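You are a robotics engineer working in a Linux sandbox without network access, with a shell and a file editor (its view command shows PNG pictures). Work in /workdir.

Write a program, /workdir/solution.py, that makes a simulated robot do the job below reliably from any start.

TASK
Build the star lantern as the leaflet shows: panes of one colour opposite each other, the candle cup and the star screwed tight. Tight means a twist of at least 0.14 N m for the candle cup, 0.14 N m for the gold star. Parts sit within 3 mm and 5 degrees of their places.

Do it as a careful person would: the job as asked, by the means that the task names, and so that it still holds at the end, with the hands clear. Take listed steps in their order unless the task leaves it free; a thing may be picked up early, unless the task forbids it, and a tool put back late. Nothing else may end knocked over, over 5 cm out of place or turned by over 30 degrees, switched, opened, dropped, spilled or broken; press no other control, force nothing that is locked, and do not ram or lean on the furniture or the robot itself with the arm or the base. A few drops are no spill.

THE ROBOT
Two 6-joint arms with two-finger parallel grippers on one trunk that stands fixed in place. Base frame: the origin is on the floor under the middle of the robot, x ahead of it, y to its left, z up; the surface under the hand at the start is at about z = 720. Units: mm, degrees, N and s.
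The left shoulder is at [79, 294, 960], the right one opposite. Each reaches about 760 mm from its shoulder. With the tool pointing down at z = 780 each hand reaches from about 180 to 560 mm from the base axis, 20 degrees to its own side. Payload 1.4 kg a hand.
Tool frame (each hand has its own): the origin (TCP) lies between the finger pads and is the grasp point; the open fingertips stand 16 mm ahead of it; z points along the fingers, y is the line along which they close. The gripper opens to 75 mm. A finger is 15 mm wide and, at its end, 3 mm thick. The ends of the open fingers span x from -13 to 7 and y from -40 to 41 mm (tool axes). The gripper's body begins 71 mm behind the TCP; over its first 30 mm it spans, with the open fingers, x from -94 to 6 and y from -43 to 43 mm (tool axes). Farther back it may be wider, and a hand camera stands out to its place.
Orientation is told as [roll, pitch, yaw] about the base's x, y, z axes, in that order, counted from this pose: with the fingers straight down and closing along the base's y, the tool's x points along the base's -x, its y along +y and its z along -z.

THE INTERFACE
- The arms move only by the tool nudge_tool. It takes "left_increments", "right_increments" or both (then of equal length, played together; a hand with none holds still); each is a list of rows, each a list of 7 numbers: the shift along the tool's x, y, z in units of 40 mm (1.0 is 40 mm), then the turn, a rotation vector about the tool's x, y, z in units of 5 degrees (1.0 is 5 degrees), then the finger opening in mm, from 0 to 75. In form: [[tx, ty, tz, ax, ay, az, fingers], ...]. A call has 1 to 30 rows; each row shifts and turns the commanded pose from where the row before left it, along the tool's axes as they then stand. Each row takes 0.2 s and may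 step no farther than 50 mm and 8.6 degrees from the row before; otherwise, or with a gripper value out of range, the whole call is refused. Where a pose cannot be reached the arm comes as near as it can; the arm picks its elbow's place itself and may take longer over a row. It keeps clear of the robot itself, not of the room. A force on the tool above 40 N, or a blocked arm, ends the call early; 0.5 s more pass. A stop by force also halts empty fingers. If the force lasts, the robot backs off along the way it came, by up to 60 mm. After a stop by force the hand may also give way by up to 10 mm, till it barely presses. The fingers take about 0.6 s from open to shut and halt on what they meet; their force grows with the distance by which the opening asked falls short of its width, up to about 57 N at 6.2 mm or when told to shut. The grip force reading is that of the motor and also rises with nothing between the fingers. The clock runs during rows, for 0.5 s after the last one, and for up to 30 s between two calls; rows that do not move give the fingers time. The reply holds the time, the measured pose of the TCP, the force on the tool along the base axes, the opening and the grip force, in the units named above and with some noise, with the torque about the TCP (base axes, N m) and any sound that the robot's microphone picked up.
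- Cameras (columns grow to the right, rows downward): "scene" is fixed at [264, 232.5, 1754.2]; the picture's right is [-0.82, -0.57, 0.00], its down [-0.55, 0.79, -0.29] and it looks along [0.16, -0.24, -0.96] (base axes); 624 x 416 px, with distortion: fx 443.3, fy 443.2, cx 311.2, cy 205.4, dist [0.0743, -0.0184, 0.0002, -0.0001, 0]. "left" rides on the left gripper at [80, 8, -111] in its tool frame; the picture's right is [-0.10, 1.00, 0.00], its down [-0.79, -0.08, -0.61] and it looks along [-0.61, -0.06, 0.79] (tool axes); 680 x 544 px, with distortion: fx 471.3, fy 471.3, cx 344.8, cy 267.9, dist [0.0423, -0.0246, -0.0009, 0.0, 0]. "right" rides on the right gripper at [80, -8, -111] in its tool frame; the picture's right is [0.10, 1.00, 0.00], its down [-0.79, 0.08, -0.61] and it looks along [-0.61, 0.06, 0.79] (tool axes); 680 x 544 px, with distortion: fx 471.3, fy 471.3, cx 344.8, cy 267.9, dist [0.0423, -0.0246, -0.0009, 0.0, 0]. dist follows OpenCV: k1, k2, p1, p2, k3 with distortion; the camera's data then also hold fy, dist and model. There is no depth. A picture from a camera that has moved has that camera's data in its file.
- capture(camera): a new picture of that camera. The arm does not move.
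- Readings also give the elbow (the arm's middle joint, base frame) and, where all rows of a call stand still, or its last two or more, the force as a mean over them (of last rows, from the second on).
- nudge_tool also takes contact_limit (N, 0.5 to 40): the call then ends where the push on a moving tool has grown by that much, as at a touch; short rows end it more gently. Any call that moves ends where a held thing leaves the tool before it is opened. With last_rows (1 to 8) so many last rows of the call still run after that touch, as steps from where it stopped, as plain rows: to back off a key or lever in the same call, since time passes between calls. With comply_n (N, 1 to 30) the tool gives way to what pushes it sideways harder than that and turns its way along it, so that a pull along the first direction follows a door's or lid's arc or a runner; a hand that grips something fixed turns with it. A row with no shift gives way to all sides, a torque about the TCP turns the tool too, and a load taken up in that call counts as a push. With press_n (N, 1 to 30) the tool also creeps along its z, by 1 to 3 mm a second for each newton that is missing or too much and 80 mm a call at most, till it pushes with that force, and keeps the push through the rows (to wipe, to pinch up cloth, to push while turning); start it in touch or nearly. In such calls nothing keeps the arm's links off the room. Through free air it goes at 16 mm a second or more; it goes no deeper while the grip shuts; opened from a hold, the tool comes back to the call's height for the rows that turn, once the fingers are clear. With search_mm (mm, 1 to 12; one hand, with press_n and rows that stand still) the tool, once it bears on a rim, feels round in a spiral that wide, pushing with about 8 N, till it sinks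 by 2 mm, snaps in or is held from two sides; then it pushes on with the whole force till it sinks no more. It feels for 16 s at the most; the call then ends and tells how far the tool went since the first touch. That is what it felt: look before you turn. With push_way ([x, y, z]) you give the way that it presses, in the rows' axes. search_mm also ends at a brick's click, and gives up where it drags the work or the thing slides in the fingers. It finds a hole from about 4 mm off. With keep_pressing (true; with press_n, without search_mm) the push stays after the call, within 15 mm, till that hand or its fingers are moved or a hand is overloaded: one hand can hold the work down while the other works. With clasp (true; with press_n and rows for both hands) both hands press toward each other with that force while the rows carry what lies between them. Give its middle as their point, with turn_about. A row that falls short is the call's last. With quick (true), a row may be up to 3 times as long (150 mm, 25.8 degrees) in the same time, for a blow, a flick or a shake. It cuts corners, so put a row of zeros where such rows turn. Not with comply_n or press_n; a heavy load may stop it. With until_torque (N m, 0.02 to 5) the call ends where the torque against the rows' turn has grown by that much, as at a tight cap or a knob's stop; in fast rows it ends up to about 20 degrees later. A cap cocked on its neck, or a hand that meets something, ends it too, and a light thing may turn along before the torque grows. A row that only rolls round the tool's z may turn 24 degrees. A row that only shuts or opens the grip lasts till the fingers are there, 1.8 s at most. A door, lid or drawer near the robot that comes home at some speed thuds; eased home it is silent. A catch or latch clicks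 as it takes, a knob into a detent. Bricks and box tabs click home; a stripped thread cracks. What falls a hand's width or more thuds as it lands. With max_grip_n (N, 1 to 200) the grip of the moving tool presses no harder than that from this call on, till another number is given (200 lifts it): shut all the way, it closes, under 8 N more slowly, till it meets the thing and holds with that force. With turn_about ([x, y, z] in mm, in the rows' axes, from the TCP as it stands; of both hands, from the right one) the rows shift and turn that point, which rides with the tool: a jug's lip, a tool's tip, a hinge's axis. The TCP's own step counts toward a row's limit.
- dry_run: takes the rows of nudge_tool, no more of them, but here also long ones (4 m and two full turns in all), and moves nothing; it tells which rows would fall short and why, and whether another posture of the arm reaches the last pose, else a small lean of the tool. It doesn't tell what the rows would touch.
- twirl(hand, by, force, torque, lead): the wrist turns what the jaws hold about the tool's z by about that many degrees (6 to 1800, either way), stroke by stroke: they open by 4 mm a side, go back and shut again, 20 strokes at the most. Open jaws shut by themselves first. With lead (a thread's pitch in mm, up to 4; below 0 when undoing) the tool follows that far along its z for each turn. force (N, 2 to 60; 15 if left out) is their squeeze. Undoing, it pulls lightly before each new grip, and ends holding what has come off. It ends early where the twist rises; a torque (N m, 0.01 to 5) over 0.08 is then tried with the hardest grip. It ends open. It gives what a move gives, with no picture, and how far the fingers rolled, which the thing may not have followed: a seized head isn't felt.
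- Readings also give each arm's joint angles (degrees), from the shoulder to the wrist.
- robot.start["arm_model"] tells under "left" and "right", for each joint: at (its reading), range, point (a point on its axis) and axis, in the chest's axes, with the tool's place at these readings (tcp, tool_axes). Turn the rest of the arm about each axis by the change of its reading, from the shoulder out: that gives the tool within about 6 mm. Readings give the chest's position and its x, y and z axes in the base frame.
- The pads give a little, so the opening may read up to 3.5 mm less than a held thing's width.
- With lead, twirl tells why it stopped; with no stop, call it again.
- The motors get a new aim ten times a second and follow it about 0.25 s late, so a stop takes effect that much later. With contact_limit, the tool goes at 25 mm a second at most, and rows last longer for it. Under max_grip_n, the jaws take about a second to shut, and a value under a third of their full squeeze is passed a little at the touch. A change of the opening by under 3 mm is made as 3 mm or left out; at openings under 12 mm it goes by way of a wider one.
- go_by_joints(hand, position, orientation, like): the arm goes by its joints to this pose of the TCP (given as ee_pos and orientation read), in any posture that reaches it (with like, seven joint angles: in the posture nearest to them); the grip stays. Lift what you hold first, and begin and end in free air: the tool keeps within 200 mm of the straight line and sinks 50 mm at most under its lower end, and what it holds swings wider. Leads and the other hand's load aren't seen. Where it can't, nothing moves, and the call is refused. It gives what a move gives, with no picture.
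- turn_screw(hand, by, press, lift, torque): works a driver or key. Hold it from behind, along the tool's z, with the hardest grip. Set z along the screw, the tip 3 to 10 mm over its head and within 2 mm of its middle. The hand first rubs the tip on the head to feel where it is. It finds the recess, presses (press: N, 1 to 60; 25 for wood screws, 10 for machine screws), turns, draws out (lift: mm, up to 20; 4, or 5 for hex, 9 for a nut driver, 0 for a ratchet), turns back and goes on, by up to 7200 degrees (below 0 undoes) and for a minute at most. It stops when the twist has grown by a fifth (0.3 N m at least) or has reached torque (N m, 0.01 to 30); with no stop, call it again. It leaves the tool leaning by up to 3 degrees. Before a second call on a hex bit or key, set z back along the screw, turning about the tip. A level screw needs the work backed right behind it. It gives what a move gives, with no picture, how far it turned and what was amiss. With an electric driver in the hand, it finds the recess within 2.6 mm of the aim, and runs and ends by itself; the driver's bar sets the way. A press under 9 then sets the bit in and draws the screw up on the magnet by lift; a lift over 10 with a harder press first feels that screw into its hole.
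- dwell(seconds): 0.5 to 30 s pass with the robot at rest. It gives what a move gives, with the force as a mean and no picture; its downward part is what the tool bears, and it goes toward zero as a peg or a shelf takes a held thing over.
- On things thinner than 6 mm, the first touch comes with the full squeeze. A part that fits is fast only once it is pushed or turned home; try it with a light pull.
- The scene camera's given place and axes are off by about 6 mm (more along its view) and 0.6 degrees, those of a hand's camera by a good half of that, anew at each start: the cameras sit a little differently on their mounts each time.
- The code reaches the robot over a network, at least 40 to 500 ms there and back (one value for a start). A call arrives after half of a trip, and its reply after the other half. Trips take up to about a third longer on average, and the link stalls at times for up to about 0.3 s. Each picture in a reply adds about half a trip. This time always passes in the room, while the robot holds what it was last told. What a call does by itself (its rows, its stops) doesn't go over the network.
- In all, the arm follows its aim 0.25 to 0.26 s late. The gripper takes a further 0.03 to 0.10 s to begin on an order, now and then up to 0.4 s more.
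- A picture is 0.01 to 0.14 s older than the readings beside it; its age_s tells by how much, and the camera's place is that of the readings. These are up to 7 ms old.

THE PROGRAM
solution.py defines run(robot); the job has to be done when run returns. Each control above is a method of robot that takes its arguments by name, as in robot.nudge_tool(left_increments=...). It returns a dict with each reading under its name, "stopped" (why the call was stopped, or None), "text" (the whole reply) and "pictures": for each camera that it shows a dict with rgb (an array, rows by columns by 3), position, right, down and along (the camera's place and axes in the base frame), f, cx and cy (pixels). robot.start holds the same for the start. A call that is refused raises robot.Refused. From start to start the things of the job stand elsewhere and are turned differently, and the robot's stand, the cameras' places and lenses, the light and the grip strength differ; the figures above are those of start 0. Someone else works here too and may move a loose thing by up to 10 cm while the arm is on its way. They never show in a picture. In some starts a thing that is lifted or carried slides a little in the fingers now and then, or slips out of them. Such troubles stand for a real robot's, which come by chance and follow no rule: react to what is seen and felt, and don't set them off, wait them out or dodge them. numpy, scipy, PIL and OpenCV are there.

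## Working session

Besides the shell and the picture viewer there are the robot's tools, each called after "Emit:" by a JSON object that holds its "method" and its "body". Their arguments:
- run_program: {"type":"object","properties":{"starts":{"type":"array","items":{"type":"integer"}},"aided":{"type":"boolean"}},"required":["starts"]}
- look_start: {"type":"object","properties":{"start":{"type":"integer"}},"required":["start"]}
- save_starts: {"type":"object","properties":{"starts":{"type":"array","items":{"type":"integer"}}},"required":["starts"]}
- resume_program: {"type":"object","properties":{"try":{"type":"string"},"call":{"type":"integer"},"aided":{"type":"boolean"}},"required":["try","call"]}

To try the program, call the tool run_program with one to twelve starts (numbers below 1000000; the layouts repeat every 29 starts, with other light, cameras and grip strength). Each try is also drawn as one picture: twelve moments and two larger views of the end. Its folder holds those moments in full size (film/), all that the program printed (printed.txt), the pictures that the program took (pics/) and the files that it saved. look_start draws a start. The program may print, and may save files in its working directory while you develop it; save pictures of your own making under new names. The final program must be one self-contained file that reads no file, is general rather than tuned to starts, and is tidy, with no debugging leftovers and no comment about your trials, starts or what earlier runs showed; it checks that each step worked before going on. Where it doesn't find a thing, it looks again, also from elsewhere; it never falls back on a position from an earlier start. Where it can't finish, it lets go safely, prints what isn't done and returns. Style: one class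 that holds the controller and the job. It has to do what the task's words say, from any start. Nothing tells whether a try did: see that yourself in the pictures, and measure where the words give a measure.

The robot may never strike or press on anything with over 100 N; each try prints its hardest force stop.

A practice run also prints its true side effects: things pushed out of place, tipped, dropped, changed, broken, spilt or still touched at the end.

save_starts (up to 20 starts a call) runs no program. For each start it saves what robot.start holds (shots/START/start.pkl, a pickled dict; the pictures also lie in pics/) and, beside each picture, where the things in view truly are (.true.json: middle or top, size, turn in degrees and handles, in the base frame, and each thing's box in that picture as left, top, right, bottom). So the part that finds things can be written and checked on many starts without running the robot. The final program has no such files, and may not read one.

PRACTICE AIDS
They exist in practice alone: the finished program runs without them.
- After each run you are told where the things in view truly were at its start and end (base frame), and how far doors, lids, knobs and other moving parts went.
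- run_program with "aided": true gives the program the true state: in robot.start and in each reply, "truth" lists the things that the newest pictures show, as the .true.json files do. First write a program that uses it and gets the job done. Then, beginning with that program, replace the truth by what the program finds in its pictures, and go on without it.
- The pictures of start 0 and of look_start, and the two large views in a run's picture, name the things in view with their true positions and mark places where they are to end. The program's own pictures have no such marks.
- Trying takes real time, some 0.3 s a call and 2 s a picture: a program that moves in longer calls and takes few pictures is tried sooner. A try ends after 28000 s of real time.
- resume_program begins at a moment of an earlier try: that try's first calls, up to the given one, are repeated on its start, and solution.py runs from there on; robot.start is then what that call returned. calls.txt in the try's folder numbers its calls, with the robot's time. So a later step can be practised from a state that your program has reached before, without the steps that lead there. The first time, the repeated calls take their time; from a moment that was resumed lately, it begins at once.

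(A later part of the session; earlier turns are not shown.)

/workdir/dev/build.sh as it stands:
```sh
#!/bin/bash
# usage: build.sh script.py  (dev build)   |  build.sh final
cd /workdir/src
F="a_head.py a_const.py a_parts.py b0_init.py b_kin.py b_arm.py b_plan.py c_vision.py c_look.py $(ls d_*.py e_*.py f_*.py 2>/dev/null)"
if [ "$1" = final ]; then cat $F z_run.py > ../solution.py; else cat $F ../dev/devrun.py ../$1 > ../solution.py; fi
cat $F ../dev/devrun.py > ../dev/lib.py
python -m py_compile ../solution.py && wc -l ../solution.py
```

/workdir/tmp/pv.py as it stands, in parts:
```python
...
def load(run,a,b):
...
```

Emit:
{"method": "resume_program", "body": {"try": "038_start141", "call": 774, "aided": true}}

```text
start 141: the program ran to its end; ended at 1728 s after 9 calls; force stops 0; side effects: none; picture: runs/056_start141/film.png
truly, at the start (base frame, mm): short candle middle [461.0, -100.0, 765.0], turned -13.0 degrees; grooved post middle [530.0, 210.0, 807.0], turned -90.0 degrees; grooved post middle [530.0, 270.0, 807.0], turned -90.0 degrees; grooved post middle [530.0, 330.0, 807.0], turned -90.0 degrees; grooved post middle [530.0, 390.0, 807.0], turned -90.0 degrees; red pane middle [540.0, -217.0, 793.0], turned 0.0 degrees; green pane middle [540.0, -269.0, 793.0], turned 0.0 degrees; red pane middle [540.0, -321.0, 793.0], turned 0.0 degrees; green pane middle [540.0, -373.0, 793.0], turned 0.0 degrees; top frame middle [728.0, 319.0, 738.0], turned -101.0 degrees; tin roof middle [692.0, -290.0, 768.0], turned 82.0 degrees; candle cup middle [538.0, 40.0, 744.0], turned 12.0 degrees; gold star middle [476.0, -53.0, 737.0], turned 14.0 degrees
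truly, at the end (base frame, mm): short candle middle [660.0, 11.0, 797.0], turned -12.0 degrees; grooved post middle [610.0, -40.0, 811.0], turned -179.0 degrees; grooved post middle [609.0, 60.0, 811.0], turned 90.0 degrees; grooved post middle [709.0, 60.0, 811.0], turned 90.0 degrees; grooved post middle [709.0, -40.0, 811.0], turned -91.0 degrees; red pane middle [709.0, 10.0, 811.0], turned 89.0 degrees; green pane middle [540.0, -270.0, 793.0], turned 0.0 degrees; red pane middle [540.0, -322.0, 793.0], turned 0.0 degrees; green pane middle [540.0, -374.0, 793.0], turned 0.0 degrees; top frame middle [728.0, 319.0, 738.0], turned -101.0 degrees; tin roof middle [692.0, -290.0, 768.0], turned 82.0 degrees; candle cup middle [659.0, 10.0, 762.0], turned -35.0 degrees; lantern board middle [615.0, 10.0, 734.0], turned -90.0 degrees; lantern base middle [659.0, 10.0, 742.0], turned -90.0 degrees; lantern leaflet middle [919.0, -64.0, 853.0], turned -88.0 degrees
VAR 0.5 -15 0
ang25 s113 al-12 [26,-1,200] t26|[52,-50,82] t3|[49,50,82] t180
ang13 s111 al-20 [38,0,202] t15|[54,-50,82] t3|[50,50,82] t180
ang-2 s87 al-25 [49,0,82] t0|[49,-50,82] t0|[49,50,82] t180
ang-1 s108 al-25 [49,0,82] t0|[49,-50,82] t0|[49,50,82] t180
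```

Emit:
{"method": "resume_program", "body": {"try": "038_start141", "call": 774, "aided": true}}

```text
start 141: the program ran to its end; ended at 1728 s after 9 calls; force stops 0; side effects: none; picture: runs/057_start141/film.png
truly, at the start (base frame, mm): short candle middle [461.0, -100.0, 765.0], turned -13.0 degrees; grooved post middle [530.0, 210.0, 807.0], turned -90.0 degrees; grooved post middle [530.0, 270.0, 807.0], turned -90.0 degrees; grooved post middle [530.0, 330.0, 807.0], turned -90.0 degrees; grooved post middle [530.0, 390.0, 807.0], turned -90.0 degrees; red pane middle [540.0, -217.0, 793.0], turned 0.0 degrees; green pane middle [540.0, -269.0, 793.0], turned 0.0 degrees; red pane middle [540.0, -321.0, 793.0], turned 0.0 degrees; green pane middle [540.0, -373.0, 793.0], turned 0.0 degrees; top frame middle [728.0, 319.0, 738.0], turned -101.0 degrees; tin roof middle [692.0, -290.0, 768.0], turned 82.0 degrees; candle cup middle [538.0, 40.0, 744.0], turned 12.0 degrees; gold star middle [476.0, -53.0, 737.0], turned 14.0 degrees
truly, at the end (base frame, mm): short candle middle [660.0, 11.0, 797.0], turned -12.0 degrees; grooved post middle [610.0, -40.0, 811.0], turned -179.0 degrees; grooved post middle [609.0, 60.0, 811.0], turned 90.0 degrees; grooved post middle [710.0, 60.0, 811.0], turned 90.0 degrees; grooved post middle [710.0, -40.0, 811.0], turned -89.0 degrees; red pane middle [709.0, 10.0, 811.0], turned 90.0 degrees; green pane middle [540.0, -270.0, 793.0], turned 0.0 degrees; red pane middle [540.0, -322.0, 793.0], turned 0.0 degrees; green pane middle [540.0, -374.0, 793.0], turned 0.0 degrees; top frame middle [728.0, 319.0, 738.0], turned -101.0 degrees; tin roof middle [692.0, -290.0, 768.0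], turned 82.0 degrees; candle cup middle [659.0, 10.0, 762.0], turned -35.0 degrees; lantern board middle [615.0, 10.0, 734.0], turned -90.0 degrees; lantern base middle [659.0, 10.0, 742.0], turned -90.0 degrees; lantern leaflet middle [919.0, -64.0, 853.0], turned -88.0 degrees
VAR 0.5 0 6
ang24 s112 al-6 [26,0,200] t24|[51,-50,82] t1|[49,50,82] t180
ang10 s112 al-9 [50,0,82] t0|[50,-50,82] t0|[50,50,82] t180
ang-4 s84 al-11 [49,0,82] t0|[50,-50,82] t0|[50,50,82] t180
ang-4 s93 al-11 [49,0,82] t0|[50,-50,82] t0|[50,50,82] t180
```

Emit:
{"method": "resume_program", "body": {"try": "038_start141", "call": 774, "aided": true}}

```text
start 141: the program ran to its end; ended at 1729 s after 9 calls; force stops 0; side effects: none; picture: runs/058_start141/film.png
truly, at the start (base frame, mm): short candle middle [461.0, -100.0, 765.0], turned -13.0 degrees; grooved post middle [530.0, 210.0, 807.0], turned -90.0 degrees; grooved post middle [530.0, 270.0, 807.0], turned -90.0 degrees; grooved post middle [530.0, 330.0, 807.0], turned -90.0 degrees; grooved post middle [530.0, 390.0, 807.0], turned -90.0 degrees; red pane middle [540.0, -217.0, 793.0], turned 0.0 degrees; green pane middle [540.0, -269.0, 793.0], turned 0.0 degrees; red pane middle [540.0, -321.0, 793.0], turned 0.0 degrees; green pane middle [540.0, -373.0, 793.0], turned 0.0 degrees; top frame middle [728.0, 319.0, 738.0], turned -101.0 degrees; tin roof middle [692.0, -290.0, 768.0], turned 82.0 degrees; candle cup middle [538.0, 40.0, 744.0], turned 12.0 degrees; gold star middle [476.0, -53.0, 737.0], turned 14.0 degrees
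truly, at the end (base frame, mm): short candle middle [660.0, 11.0, 797.0], turned -12.0 degrees; grooved post middle [610.0, -40.0, 811.0], turned -179.0 degrees; grooved post middle [609.0, 60.0, 811.0], turned 90.0 degrees; grooved post middle [710.0, 60.0, 811.0], turned 91.0 degrees; grooved post middle [710.0, -40.0, 811.0], turned -90.0 degrees; red pane middle [710.0, 9.0, 811.0], turned 90.0 degrees; green pane middle [540.0, -270.0, 793.0], turned 0.0 degrees; red pane middle [540.0, -322.0, 793.0], turned 0.0 degrees; green pane middle [540.0, -374.0, 793.0], turned 0.0 degrees; top frame middle [728.0, 319.0, 738.0], turned -101.0 degrees; tin roof middle [692.0, -290.0, 768.0], turned 82.0 degrees; candle cup middle [659.0, 10.0, 762.0], turned -35.0 degrees; lantern board middle [615.0, 10.0, 734.0], turned -90.0 degrees; lantern base middle [659.0, 10.0, 742.0], turned -90.0 degrees; lantern leaflet middle [919.0, -64.0, 853.0], turned -88.0 degrees
VAR 0.5 0 -6
ang26 s112 al-6 [24,0,199] t26|[50,-50,82] t1|[49,50,82] t180
ang15 s113 al-8 [36,0,201] t13|[49,-50,82] t0|[49,50,82] t180
ang2 s86 al-10 [50,-1,82] t0|[50,-50,82] t0|[50,50,82] t180
ang1 s107 al-10 [50,-1,82] t0|[50,-50,82] t0|[50,50,82] t180
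```

Emit:
{"method": "resume_program", "body": {"try": "038_start141", "call": 774, "aided": true}}

```text
start 141: the program ran to its end; ended at 1727 s after 9 calls; force stops 0; side effects: none; picture: runs/059_start141/film.png
truly, at the start (base frame, mm): short candle middle [461.0, -100.0, 765.0], turned -13.0 degrees; grooved post middle [530.0, 210.0, 807.0], turned -90.0 degrees; grooved post middle [530.0, 270.0, 807.0], turned -90.0 degrees; grooved post middle [530.0, 330.0, 807.0], turned -90.0 degrees; grooved post middle [530.0, 390.0, 807.0], turned -90.0 degrees; red pane middle [540.0, -217.0, 793.0], turned 0.0 degrees; green pane middle [540.0, -269.0, 793.0], turned 0.0 degrees; red pane middle [540.0, -321.0, 793.0], turned 0.0 degrees; green pane middle [540.0, -373.0, 793.0], turned 0.0 degrees; top frame middle [728.0, 319.0, 738.0], turned -101.0 degrees; tin roof middle [692.0, -290.0, 768.0], turned 82.0 degrees; candle cup middle [538.0, 40.0, 744.0], turned 12.0 degrees; gold star middle [476.0, -53.0, 737.0], turned 14.0 degrees
truly, at the end (base frame, mm): short candle middle [660.0, 11.0, 797.0], turned -12.0 degrees; grooved post middle [610.0, -40.0, 811.0], turned -179.0 degrees; grooved post middle [609.0, 60.0, 811.0], turned 90.0 degrees; grooved post middle [710.0, 60.0, 811.0], turned 90.0 degrees; grooved post middle [709.0, -40.0, 811.0], turned -90.0 degrees; red pane middle [709.0, 11.0, 811.0], turned 90.0 degrees; green pane middle [540.0, -270.0, 793.0], turned 0.0 degrees; red pane middle [540.0, -322.0, 793.0], turned 0.0 degrees; green pane middle [540.0, -374.0, 793.0], turned 0.0 degrees; top frame middle [728.0, 319.0, 738.0], turned -101.0 degrees; tin roof middle [692.0, -290.0, 768.0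], turned 82.0 degrees; candle cup middle [659.0, 10.0, 762.0], turned -35.0 degrees; lantern board middle [615.0, 10.0, 734.0], turned -90.0 degrees; lantern base middle [659.0, 10.0, 742.0], turned -90.0 degrees; lantern leaflet middle [919.0, -64.0, 853.0], turned -88.0 degrees
VAR 2.5 15 0
ang26 s111 al-1 [24,1,199] t27|[50,-50,82] t1|[51,50,82] t179
ang13 s112 al3 [38,1,200] t11|[49,-50,82] t0|[49,50,82] t180
ang1 s76 al6 [49,1,82] t0|[49,-50,82] t0|[50,50,82] t180
ang0 s80 al6 [49,1,82] t0|[49,-50,82] t0|[50,50,82] t180
```

Emit:
{"method": "resume_program", "body": {"try": "038_start141", "call": 774, "aided": true}}

```text
start 141: the program ran to its end; ended at 1727 s after 9 calls; force stops 0; side effects: none; picture: runs/060_start141/film.png
truly, at the start (base frame, mm): short candle middle [461.0, -100.0, 765.0], turned -13.0 degrees; grooved post middle [530.0, 210.0, 807.0], turned -90.0 degrees; grooved post middle [530.0, 270.0, 807.0], turned -90.0 degrees; grooved post middle [530.0, 330.0, 807.0], turned -90.0 degrees; grooved post middle [530.0, 390.0, 807.0], turned -90.0 degrees; red pane middle [540.0, -217.0, 793.0], turned 0.0 degrees; green pane middle [540.0, -269.0, 793.0], turned 0.0 degrees; red pane middle [540.0, -321.0, 793.0], turned 0.0 degrees; green pane middle [540.0, -373.0, 793.0], turned 0.0 degrees; top frame middle [728.0, 319.0, 738.0], turned -101.0 degrees; tin roof middle [692.0, -290.0, 768.0], turned 82.0 degrees; candle cup middle [538.0, 40.0, 744.0], turned 12.0 degrees; gold star middle [476.0, -53.0, 737.0], turned 14.0 degrees
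truly, at the end (base frame, mm): short candle middle [660.0, 11.0, 797.0], turned -12.0 degrees; grooved post middle [610.0, -40.0, 811.0], turned -179.0 degrees; grooved post middle [609.0, 60.0, 811.0], turned 90.0 degrees; grooved post middle [710.0, 60.0, 811.0], turned 91.0 degrees; grooved post middle [710.0, -40.0, 811.0], turned -90.0 degrees; red pane middle [710.0, 10.0, 811.0], turned 90.0 degrees; green pane middle [540.0, -270.0, 793.0], turned 0.0 degrees; red pane middle [540.0, -322.0, 793.0], turned 0.0 degrees; green pane middle [540.0, -374.0, 793.0], turned 0.0 degrees; top frame middle [728.0, 319.0, 738.0], turned -101.0 degrees; tin roof middle [692.0, -290.0, 768.0], turned 82.0 degrees; candle cup middle [659.0, 10.0, 762.0], turned -35.0 degrees; lantern board middle [615.0, 10.0, 734.0], turned -90.0 degrees; lantern base middle [659.0, 10.0, 742.0], turned -90.0 degrees; lantern leaflet middle [919.0, -64.0, 853.0], turned -88.0 degrees
VAR 2.5 -15 0
ang25 s112 al-12 [26,-1,200] t26|[52,-50,82] t2|[49,50,82] t180
ang12 s112 al-20 [51,0,82] t1|[50,-50,82] t1|[51,50,82] t179
ang-0 s80 al-24 [50,0,82] t0|[50,-50,82] t0|[50,50,82] t180
ang-0 s104 al-24 [50,0,82] t0|[50,-50,82] t0|[50,50,82] t180
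```

Emit:
{"method": "resume_program", "body": {"try": "038_start141", "call": 774, "aided": true}}

```text
start 141: the program ran to its end; ended at 1726 s after 9 calls; force stops 0; side effects: none; picture: runs/061_start141/film.png
truly, at the start (base frame, mm): short candle middle [461.0, -100.0, 765.0], turned -13.0 degrees; grooved post middle [530.0, 210.0, 807.0], turned -90.0 degrees; grooved post middle [530.0, 270.0, 807.0], turned -90.0 degrees; grooved post middle [530.0, 330.0, 807.0], turned -90.0 degrees; grooved post middle [530.0, 390.0, 807.0], turned -90.0 degrees; red pane middle [540.0, -217.0, 793.0], turned 0.0 degrees; green pane middle [540.0, -269.0, 793.0], turned 0.0 degrees; red pane middle [540.0, -321.0, 793.0], turned 0.0 degrees; green pane middle [540.0, -373.0, 793.0], turned 0.0 degrees; top frame middle [728.0, 319.0, 738.0], turned -101.0 degrees; tin roof middle [692.0, -290.0, 768.0], turned 82.0 degrees; candle cup middle [538.0, 40.0, 744.0], turned 12.0 degrees; gold star middle [476.0, -53.0, 737.0], turned 14.0 degrees
truly, at the end (base frame, mm): short candle middle [660.0, 11.0, 797.0], turned -12.0 degrees; grooved post middle [610.0, -40.0, 811.0], turned -179.0 degrees; grooved post middle [609.0, 60.0, 811.0], turned 90.0 degrees; grooved post middle [710.0, 60.0, 811.0], turned 91.0 degrees; grooved post middle [710.0, -40.0, 811.0], turned -90.0 degrees; red pane middle [710.0, 9.0, 811.0], turned 90.0 degrees; green pane middle [540.0, -270.0, 793.0], turned 0.0 degrees; red pane middle [540.0, -322.0, 793.0], turned 0.0 degrees; green pane middle [540.0, -374.0, 793.0], turned 0.0 degrees; top frame middle [728.0, 319.0, 738.0], turned -101.0 degrees; tin roof middle [692.0, -290.0, 768.0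], turned 82.0 degrees; candle cup middle [659.0, 10.0, 762.0], turned -35.0 degrees; lantern board middle [615.0, 10.0, 734.0], turned -90.0 degrees; lantern base middle [659.0, 10.0, 742.0], turned -90.0 degrees; lantern leaflet middle [919.0, -64.0, 853.0], turned -88.0 degrees
VAR 2.5 0 6
ang23 s113 al-6 [27,0,200] t22|[50,-50,82] t0|[49,50,82] t180
ang9 s112 al-9 [50,-1,82] t0|[50,-50,82] t0|[50,50,82] t180
ang-4 s74 al-10 [50,-1,82] t0|[50,-50,82] t0|[50,50,82] t180
ang-4 s80 al-9 [50,-1,82] t0|[50,-50,82] t0|[50,50,82] t180
```

Emit:
{"method": "resume_program", "body": {"try": "038_start141", "call": 774, "aided": true}}

```text
start 141: the program ran to its end; ended at 1727 s after 9 calls; force stops 0; side effects: none; picture: runs/062_start141/film.png
truly, at the start (base frame, mm): short candle middle [461.0, -100.0, 765.0], turned -13.0 degrees; grooved post middle [530.0, 210.0, 807.0], turned -90.0 degrees; grooved post middle [530.0, 270.0, 807.0], turned -90.0 degrees; grooved post middle [530.0, 330.0, 807.0], turned -90.0 degrees; grooved post middle [530.0, 390.0, 807.0], turned -90.0 degrees; red pane middle [540.0, -217.0, 793.0], turned 0.0 degrees; green pane middle [540.0, -269.0, 793.0], turned 0.0 degrees; red pane middle [540.0, -321.0, 793.0], turned 0.0 degrees; green pane middle [540.0, -373.0, 793.0], turned 0.0 degrees; top frame middle [728.0, 319.0, 738.0], turned -101.0 degrees; tin roof middle [692.0, -290.0, 768.0], turned 82.0 degrees; candle cup middle [538.0, 40.0, 744.0], turned 12.0 degrees; gold star middle [476.0, -53.0, 737.0], turned 14.0 degrees
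truly, at the end (base frame, mm): short candle middle [660.0, 11.0, 797.0], turned -12.0 degrees; grooved post middle [610.0, -40.0, 811.0], turned -179.0 degrees; grooved post middle [609.0, 60.0, 811.0], turned 90.0 degrees; grooved post middle [710.0, 60.0, 811.0], turned 90.0 degrees; grooved post middle [709.0, -40.0, 811.0], turned -90.0 degrees; red pane middle [710.0, 9.0, 811.0], turned 90.0 degrees; green pane middle [540.0, -270.0, 793.0], turned 0.0 degrees; red pane middle [540.0, -322.0, 793.0], turned 0.0 degrees; green pane middle [540.0, -374.0, 793.0], turned 0.0 degrees; top frame middle [728.0, 319.0, 738.0], turned -101.0 degrees; tin roof middle [692.0, -290.0, 768.0], turned 82.0 degrees; candle cup middle [659.0, 10.0, 762.0], turned -35.0 degrees; lantern board middle [615.0, 10.0, 734.0], turned -90.0 degrees; lantern base middle [659.0, 10.0, 742.0], turned -90.0 degrees; lantern leaflet middle [919.0, -64.0, 853.0], turned -88.0 degrees
VAR 2.5 0 -6
ang26 s114 al-5 [24,0,199] t25|[49,-50,82] t0|[49,50,82] t180
ang14 s114 al-9 [36,0,201] t13|[49,-50,82] t0|[49,50,82] t180
ang4 s79 al-9 [50,-1,82] t0|[49,-50,82] t0|[50,50,82] t180
ang3 s101 al-8 [50,-1,82] t0|[49,-50,82] t0|[50,50,82] t180
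```

```bash
cd /workdir; sed -n '/def follow/,/^    def /p' src/*.py; sed -n '/def relax/,/^    def /p' src/*.py;  sed -n '/def play/,/^    def /p' src/*.py
```

```text
    def follow(self, arm, path, speed=1.0, learn=True, push=None, **options):
        """Runs along a joint path, with each joint's aim ahead of it by its friction, or keeping up a push."""
        path = np.array(path)
        tools, turns = self.forward(arm, path), np.diff(path, axis=0)
        lengths = np.maximum(np.linalg.norm(np.diff(tools[:, :3, 3], axis=0), axis=1) / 28, np.abs(turns).max(1) / 5)
        marks = np.r_[0, np.cumsum(lengths + 1e-6)]
        share = np.linspace(0, 1, int(1.4 * marks[-1] / speed) + 3)
        share = marks[-1] * share ** 2 * (3 - 2 * share)
        postures = np.array([np.interp(share, marks, column) for column in path.T]).T
        ways, steps = np.zeros(6), np.diff(postures, axis=0)
        aims = []
        for posture, step in zip(postures[1:], steps):
            ways = np.where(np.abs(step) > 0.15 / len(steps), np.sign(step), ways)
            lean = self.lean(arm, posture, *push) if push else 0
            aims.append(self.resting(arm, posture) + ways * self.band(arm, posture) + lean)
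        done = self.play(arm, aims + [aims[-1], aims[-1] if push else self.resting(arm, path[-1])], **options)
        if done and learn:
            short = (path[-1] - arm.joints) * ways * (np.abs(steps[-3:].sum(0)) > 0.4) / self.band(arm, path[-1])
            arm.wear = np.clip(arm.wear + np.clip(0.15 * short, -0.05, 0.05), 0.6, 1.6)
        return done

    def trim(self, arm, goal, point, weights, tries=10):
    def relax(self, arm):
        """Lets the arm rest where it stands, without pushing."""
        self.play(arm, [self.resting(arm, arm.joints)] * 2)

    def fingers(self, arm, opening, squeeze=None):
    def play(self, arm, aims, **options):
        """Sends joint aims, one a row. Tells whether they all ran."""
        rows = []
        for aim in aims:
            for count in range(1, 9):
                tools = self.forward(arm, np.linspace(arm.aimed, aim, count + 1))
                steps = np.array([difference(step, np.eye(4)) for step in inverse(tools[:-1]) @ tools[1:]])
                if (np.linalg.norm(steps.reshape(-1, 2, 3), axis=2) < (49, 8.4)).all():
                    break
            rows += [[*(step[:3] / 40).tolist(), *(step[3:] / 5).tolist(), float(arm.opening)] for step in steps]
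            arm.aimed = aim
        for chunk in np.array_split(rows, -(-len(rows) // 30)):
            self.read(self.robot.nudge_tool(**{arm.name + '_increments': chunk.tolist()}, max_grip_n=arm.squeeze, **options))
            if self.reply['stopped']:
                arm.stop = self.reply['stopped']
                self.anchor(arm)
                return False
        return True

    def lean(self, arm, joints, force, point):
```

```bash
cd /workdir && cat > /tmp/m3.py <<'E'
import glob,os,json,re
import numpy as np
R=[('054',s,b) for s,b in {213:(660,-90),214:(610,-90),215:(610,-40),216:(610,-40),218:(610,-40),219:(610,-40),220:(610,-90),221:(610,-90),222:(610,-40),223:(610,-90)}.items()]
C=np.array([[0.10,1.0,0],[-0.79,0.08,-0.61],[-0.61,0.06,0.79]]).T
for r,s,B in R:
    d=f'runs/{r}_start{s}';L=[l.split() for l in open(d+'/calls.txt') if l[0].isdigit()]
    names=''.join(l[3][0] for l in L)
    pics=sorted(glob.glob(d+'/pics/*.png'),key=lambda f:int(os.path.basename(f).split('_')[0]))[3:]
    m=[x for x in re.finditer('cn{7,9}ccc',names)][0]
    k=names[:m.start()].count('c');f=pics[k+3];J=json.load(open(f[:-3]+'json'))
    T=np.array([J['right'],J['down'],J['along']]).T@np.linalg.inv(C);p=np.array(J['position'])-T@[80,-8,-111]
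    side=-np.sign(T[0,1]);tip=p+T@[-3,side*25,14]
    ts=np.diff([float(l[1]) for l in L[m.start():m.start()+9]])
    print(s,os.path.basename(f),'tip',(tip-[B[0]+50,B[1],875]).round(),'z',T[:,2].round(2),'y',T[:,1].round(2),'x',T[:,0].round(2),ts.round(1))
E
python3 /tmp/m3.py
```

```text
213 791_right.png tip [  7. -19.  88.] z [ 0.78  0.31 -0.54] y [-0.62  0.5  -0.6 ] x [-0.08 -0.8  -0.59] [2.7 2.3 2.3 2.3 2.2 3.3 1.4 2.1]
214 737_right.png tip [ -9.   4. 120.] z [ 0.46  0.79 -0.4 ] y [-0.82  0.22 -0.52] x [ 0.33 -0.57 -0.75] [2.6 1.9 1.7 1.8 1.7 2.2 1.4 2.1]
215 881_right.png tip [ -3.   3. 115.] z [ 0.58  0.71 -0.41] y [-0.79  0.38 -0.46] x [ 0.17 -0.59 -0.78] [2.7 2.1 1.9 1.9 1.9 2.6 1.5 2.3]
216 671_right.png tip [10. -1. 98.] z [ 0.59  0.68 -0.44] y [-0.78  0.35 -0.5 ] x [ 0.19 -0.64 -0.74] [2.4 2.1 1.8 2.  2.  2.4 1.4 2.2]
218 770_right.png tip [ -3.   6. 113.] z [ 0.55  0.73 -0.41] y [-0.79  0.31 -0.51] x [ 0.25 -0.61 -0.75] [2.6 1.9 1.7 1.7 1.7 2.5 1.3 2.1]
219 688_right.png tip [ -5.  -1. 107.] z [ 0.52  0.74 -0.42] y [-0.81  0.29 -0.49] x [ 0.24 -0.6  -0.76] [2.7 1.9 1.8 1.8 2.1 2.6 1.4 2.2]
220 753_right.png tip [  2.   8. 117.] z [ 0.5   0.77 -0.41] y [-0.8   0.23 -0.55] x [ 0.32 -0.6  -0.72] [2.6 1.9 1.9 1.9 2.  2.4 1.3 2.2]
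221 755_right.png tip [ 8. -5. 97.] z [ 0.58  0.65 -0.49] y [-0.8   0.32 -0.5 ] x [ 0.17 -0.68 -0.71] [2.5 1.8 2.  1.6 1.8 2.2 1.2 1.9]
222 864_right.png tip [  8.  -5. 103.] z [ 0.56  0.72 -0.42] y [-0.77  0.27 -0.57] x [ 0.29 -0.64 -0.7 ] [2.5 2.  1.8 1.8 2.  2.5 1.4 2.2]
223 777_right.png tip [ 7.  2. 92.] z [ 0.51  0.74 -0.45] y [-0.8   0.22 -0.55] x [ 0.31 -0.64 -0.7 ] [2.2 1.7 1.6 1.9 1.9 2.  1.3 2. ]
```

```bash
cd /workdir && dev/build.sh final && cmp solution.py tmp/final_D.py && cmp solution.py runs/054_start212/solution.py && echo same
```

```text
2249 ../solution.py
same
```

View /workdir/runs/054_start216/film.png

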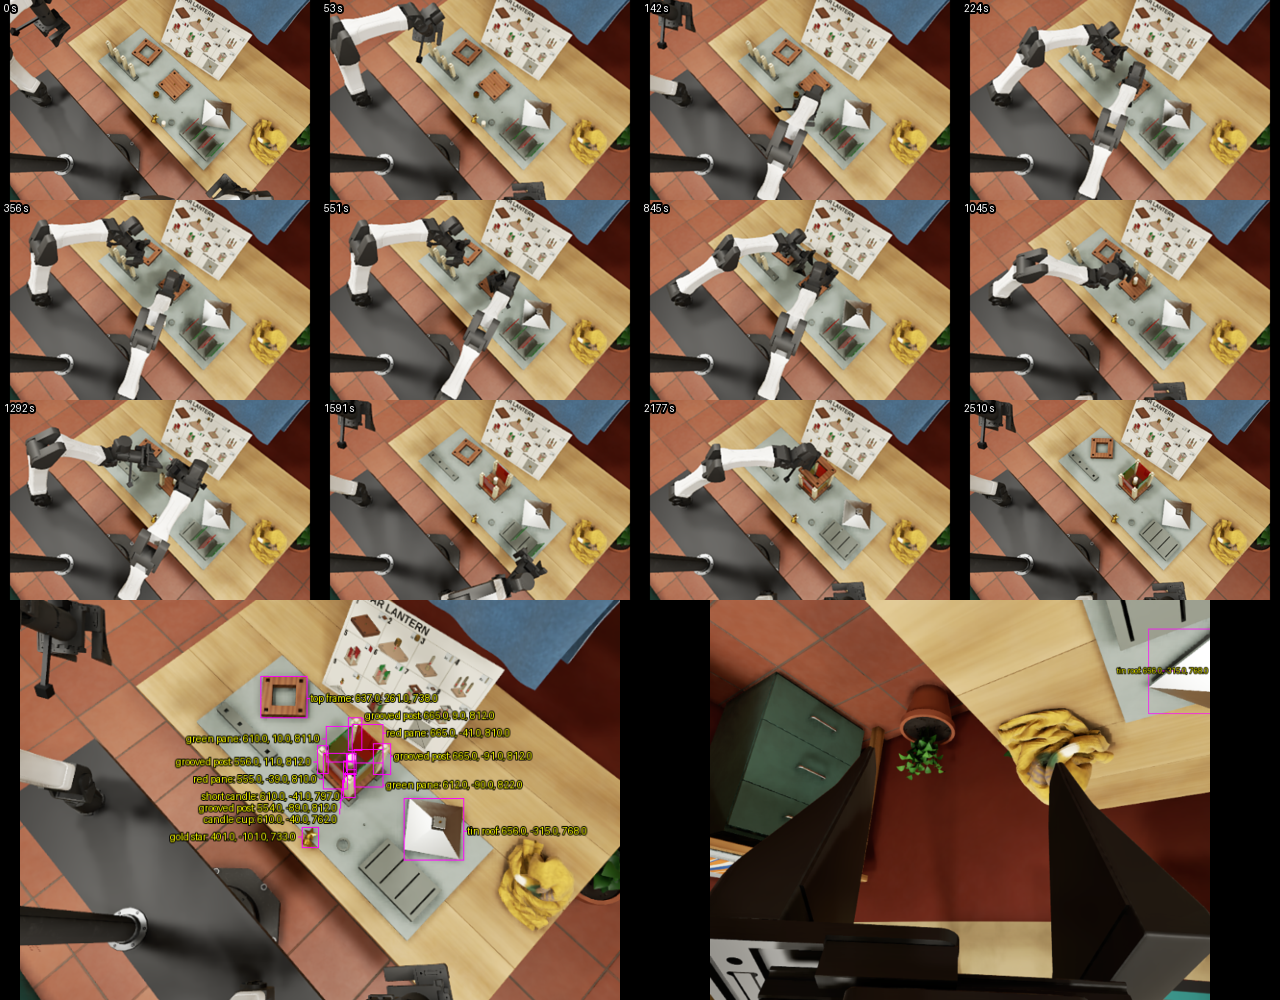

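Emit:
{"method": "run_program", "body": {"starts": [224,225,226,227]}}

```text
start 224: the program ran to its end; ended at 2545 s after 1213 calls; force stops 0; side effects: none; picture: runs/063_start224/film.png
truly, at the start (base frame, mm): short candle middle [384.0, -261.0, 756.0], turned 89.0 degrees; grooved post middle [480.0, 160.0, 807.0], turned -90.0 degrees; grooved post middle [480.0, 220.0, 807.0], turned -90.0 degrees; grooved post middle [480.0, 280.0, 807.0], turned -90.0 degrees; grooved post middle [480.0, 340.0, 807.0], turned -90.0 degrees; red pane middle [490.0, -267.0, 793.0], turned 0.0 degrees; green pane middle [490.0, -319.0, 793.0], turned 0.0 degrees; red pane middle [490.0, -371.0, 793.0], turned 0.0 degrees; green pane middle [490.0, -423.0, 793.0], turned 0.0 degrees; top frame middle [665.0, 189.0, 738.0], turned -164.0 degrees; tin roof middle [666.0, -351.0, 768.0], turned -67.0 degrees; candle cup middle [479.0, 55.0, 744.0], turned 28.0 degrees; gold star middle [559.0, -168.0, 737.0], turned -47.0 degrees
truly, at the end (base frame, mm): grooved post middle [661.0, 9.0, 811.0], turned -1.0 degrees; grooved post middle [561.0, 11.0, 811.0], turned 88.0 degrees; grooved post middle [560.0, -89.0, 811.0], turned 178.0 degrees; red pane middle [560.0, -38.0, 811.0], turned 88.0 degrees; green pane middle [612.0, 10.0, 811.0], turned -1.0 degrees; top frame middle [610.0, -40.0, 884.0], turned 178.0 degrees; tin roof middle [610.0, -40.0, 922.0], turned -93.0 degrees; gold star middle [610.0, -40.0, 981.0], turned 151.0 degrees
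The lantern is built.

start 225: the program ran to its end; ended at 2717 s after 1313 calls; force stops 0; side effects: none; picture: runs/063_start225/film.png
truly, at the start (base frame, mm): short candle middle [402.0, -172.0, 765.0], turned -66.0 degrees; grooved post middle [480.0, 160.0, 807.0], turned -90.0 degrees; grooved post middle [480.0, 220.0, 807.0], turned -90.0 degrees; grooved post middle [480.0, 280.0, 807.0], turned -90.0 degrees; grooved post middle [480.0, 340.0, 807.0], turned -90.0 degrees; red pane middle [490.0, -267.0, 793.0], turned 0.0 degrees; green pane middle [490.0, -319.0, 793.0], turned 0.0 degrees; red pane middle [490.0, -371.0, 793.0], turned 0.0 degrees; green pane middle [490.0, -423.0, 793.0], turned 0.0 degrees; top frame middle [659.0, 242.0, 738.0], turned 38.0 degrees; tin roof middle [665.0, -371.0, 768.0], turned -116.0 degrees; candle cup middle [578.0, 62.0, 744.0], turned 77.0 degrees; gold star middle [519.0, -153.0, 737.0], turned 31.0 degrees
truly, at the end (base frame, mm): grooved post middle [561.0, 10.0, 811.0], turned 88.0 degrees; grooved post middle [559.0, -89.0, 811.0], turned 179.0 degrees; grooved post middle [661.0, 9.0, 811.0], turned -1.0 degrees; red pane middle [560.0, -40.0, 811.0], turned 88.0 degrees; green pane middle [612.0, 10.0, 811.0], turned -1.0 degrees; top frame middle [610.0, -40.0, 884.0], turned 88.0 degrees; tin roof middle [610.0, -40.0, 922.0], turned -93.0 degrees; gold star middle [610.0, -40.0, 981.0], turned 88.0 degrees
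Setback: roof and star are not seen in their places
The lantern is built.

start 226: the program ran to its end; ended at 3507 s after 1708 calls; force stops 0; side effects: none; picture: runs/063_start226/film.png
truly, at the start (base frame, mm): short candle middle [490.0, -111.0, 765.0], turned -6.0 degrees; grooved post middle [480.0, 220.0, 807.0], turned -90.0 degrees; grooved post middle [480.0, 280.0, 807.0], turned -90.0 degrees; grooved post middle [480.0, 340.0, 807.0], turned -90.0 degrees; red pane middle [490.0, -267.0, 793.0], turned 0.0 degrees; green pane middle [490.0, -319.0, 793.0], turned 0.0 degrees; red pane middle [490.0, -371.0, 793.0], turned 0.0 degrees; green pane middle [490.0, -423.0, 793.0], turned 0.0 degrees; top frame middle [684.0, 233.0, 738.0], turned 94.0 degrees; tin roof middle [686.0, -324.0, 768.0], turned 87.0 degrees; candle cup middle [586.0, 62.0, 744.0], turned 92.0 degrees; gold star middle [424.0, -136.0, 737.0], turned 48.0 degrees; lantern board middle [565.0, -40.0, 734.0], turned -90.0 degrees; lantern base middle [610.0, -40.0, 742.0], turned -90.0 degrees
truly, at the end (base frame, mm): grooved post middle [659.0, -92.0, 811.0], turned -91.0 degrees; grooved post middle [560.0, 10.0, 811.0], turned 179.0 degrees; grooved post middle [559.0, -91.0, 811.0], turned 179.0 degrees; grooved post middle [660.0, 8.0, 811.0], turned 89.0 degrees; green pane middle [608.0, -91.0, 811.0], turned -1.0 degrees; red pane middle [560.0, -40.0, 811.0], turned 89.0 degrees; green pane middle [611.0, 9.0, 811.0], turned -1.0 degrees; top frame middle [609.0, -41.0, 884.0], turned 89.0 degrees; tin roof middle [609.0, -41.0, 922.0], turned 88.0 degrees; gold star middle [609.0, -41.0, 981.0], turned 125.0 degrees
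Setback: the post does not go in
Setback: the post is not as it was left
The lantern is built.

start 227: the program ran to its end; ended at 2734 s after 1276 calls; force stops 0; side effects: none; picture: runs/063_start227/film.png
truly, at the start (base frame, mm): short candle middle [439.0, -146.0, 765.0], turned 72.0 degrees; grooved post middle [480.0, 110.0, 807.0], turned -90.0 degrees; grooved post middle [480.0, 170.0, 807.0], turned -90.0 degrees; grooved post middle [480.0, 230.0, 807.0], turned -90.0 degrees; grooved post middle [480.0, 290.0, 807.0], turned -90.0 degrees; red pane middle [490.0, -317.0, 793.0], turned 0.0 degrees; green pane middle [490.0, -369.0, 793.0], turned 0.0 degrees; red pane middle [490.0, -421.0, 793.0], turned 0.0 degrees; green pane middle [490.0, -473.0, 793.0], turned 0.0 degrees; top frame middle [679.0, 153.0, 738.0], turned 163.0 degrees; tin roof middle [654.0, -397.0, 768.0], turned 147.0 degrees; candle cup middle [470.0, -71.0, 744.0], turned -76.0 degrees; gold star middle [523.0, -207.0, 737.0], turned -106.0 degrees; lantern board middle [565.0, -90.0, 734.0], turned -90.0 degrees; lantern base middle [610.0, -90.0, 742.0], turned -90.0 degrees
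truly, at the end (base frame, mm): grooved post middle [559.0, -139.0, 811.0], turned 179.0 degrees; grooved post middle [661.0, -41.0, 811.0], turned -1.0 degrees; grooved post middle [561.0, -40.0, 811.0], turned 88.0 degrees; green pane middle [611.0, -40.0, 811.0], turned -1.0 degrees; red pane middle [560.0, -89.0, 811.0], turned 89.0 degrees; top frame middle [610.0, -90.0, 884.0], turned 89.0 degrees; tin roof middle [610.0, -90.0, 922.0], turned 178.0 degrees; gold star middle [610.0, -90.0, 981.0], turned 88.0 degrees
The lantern is built.
```

```bash
cd /workdir && cmp solution.py tmp/final_D.py && echo same
```

```text
same
```

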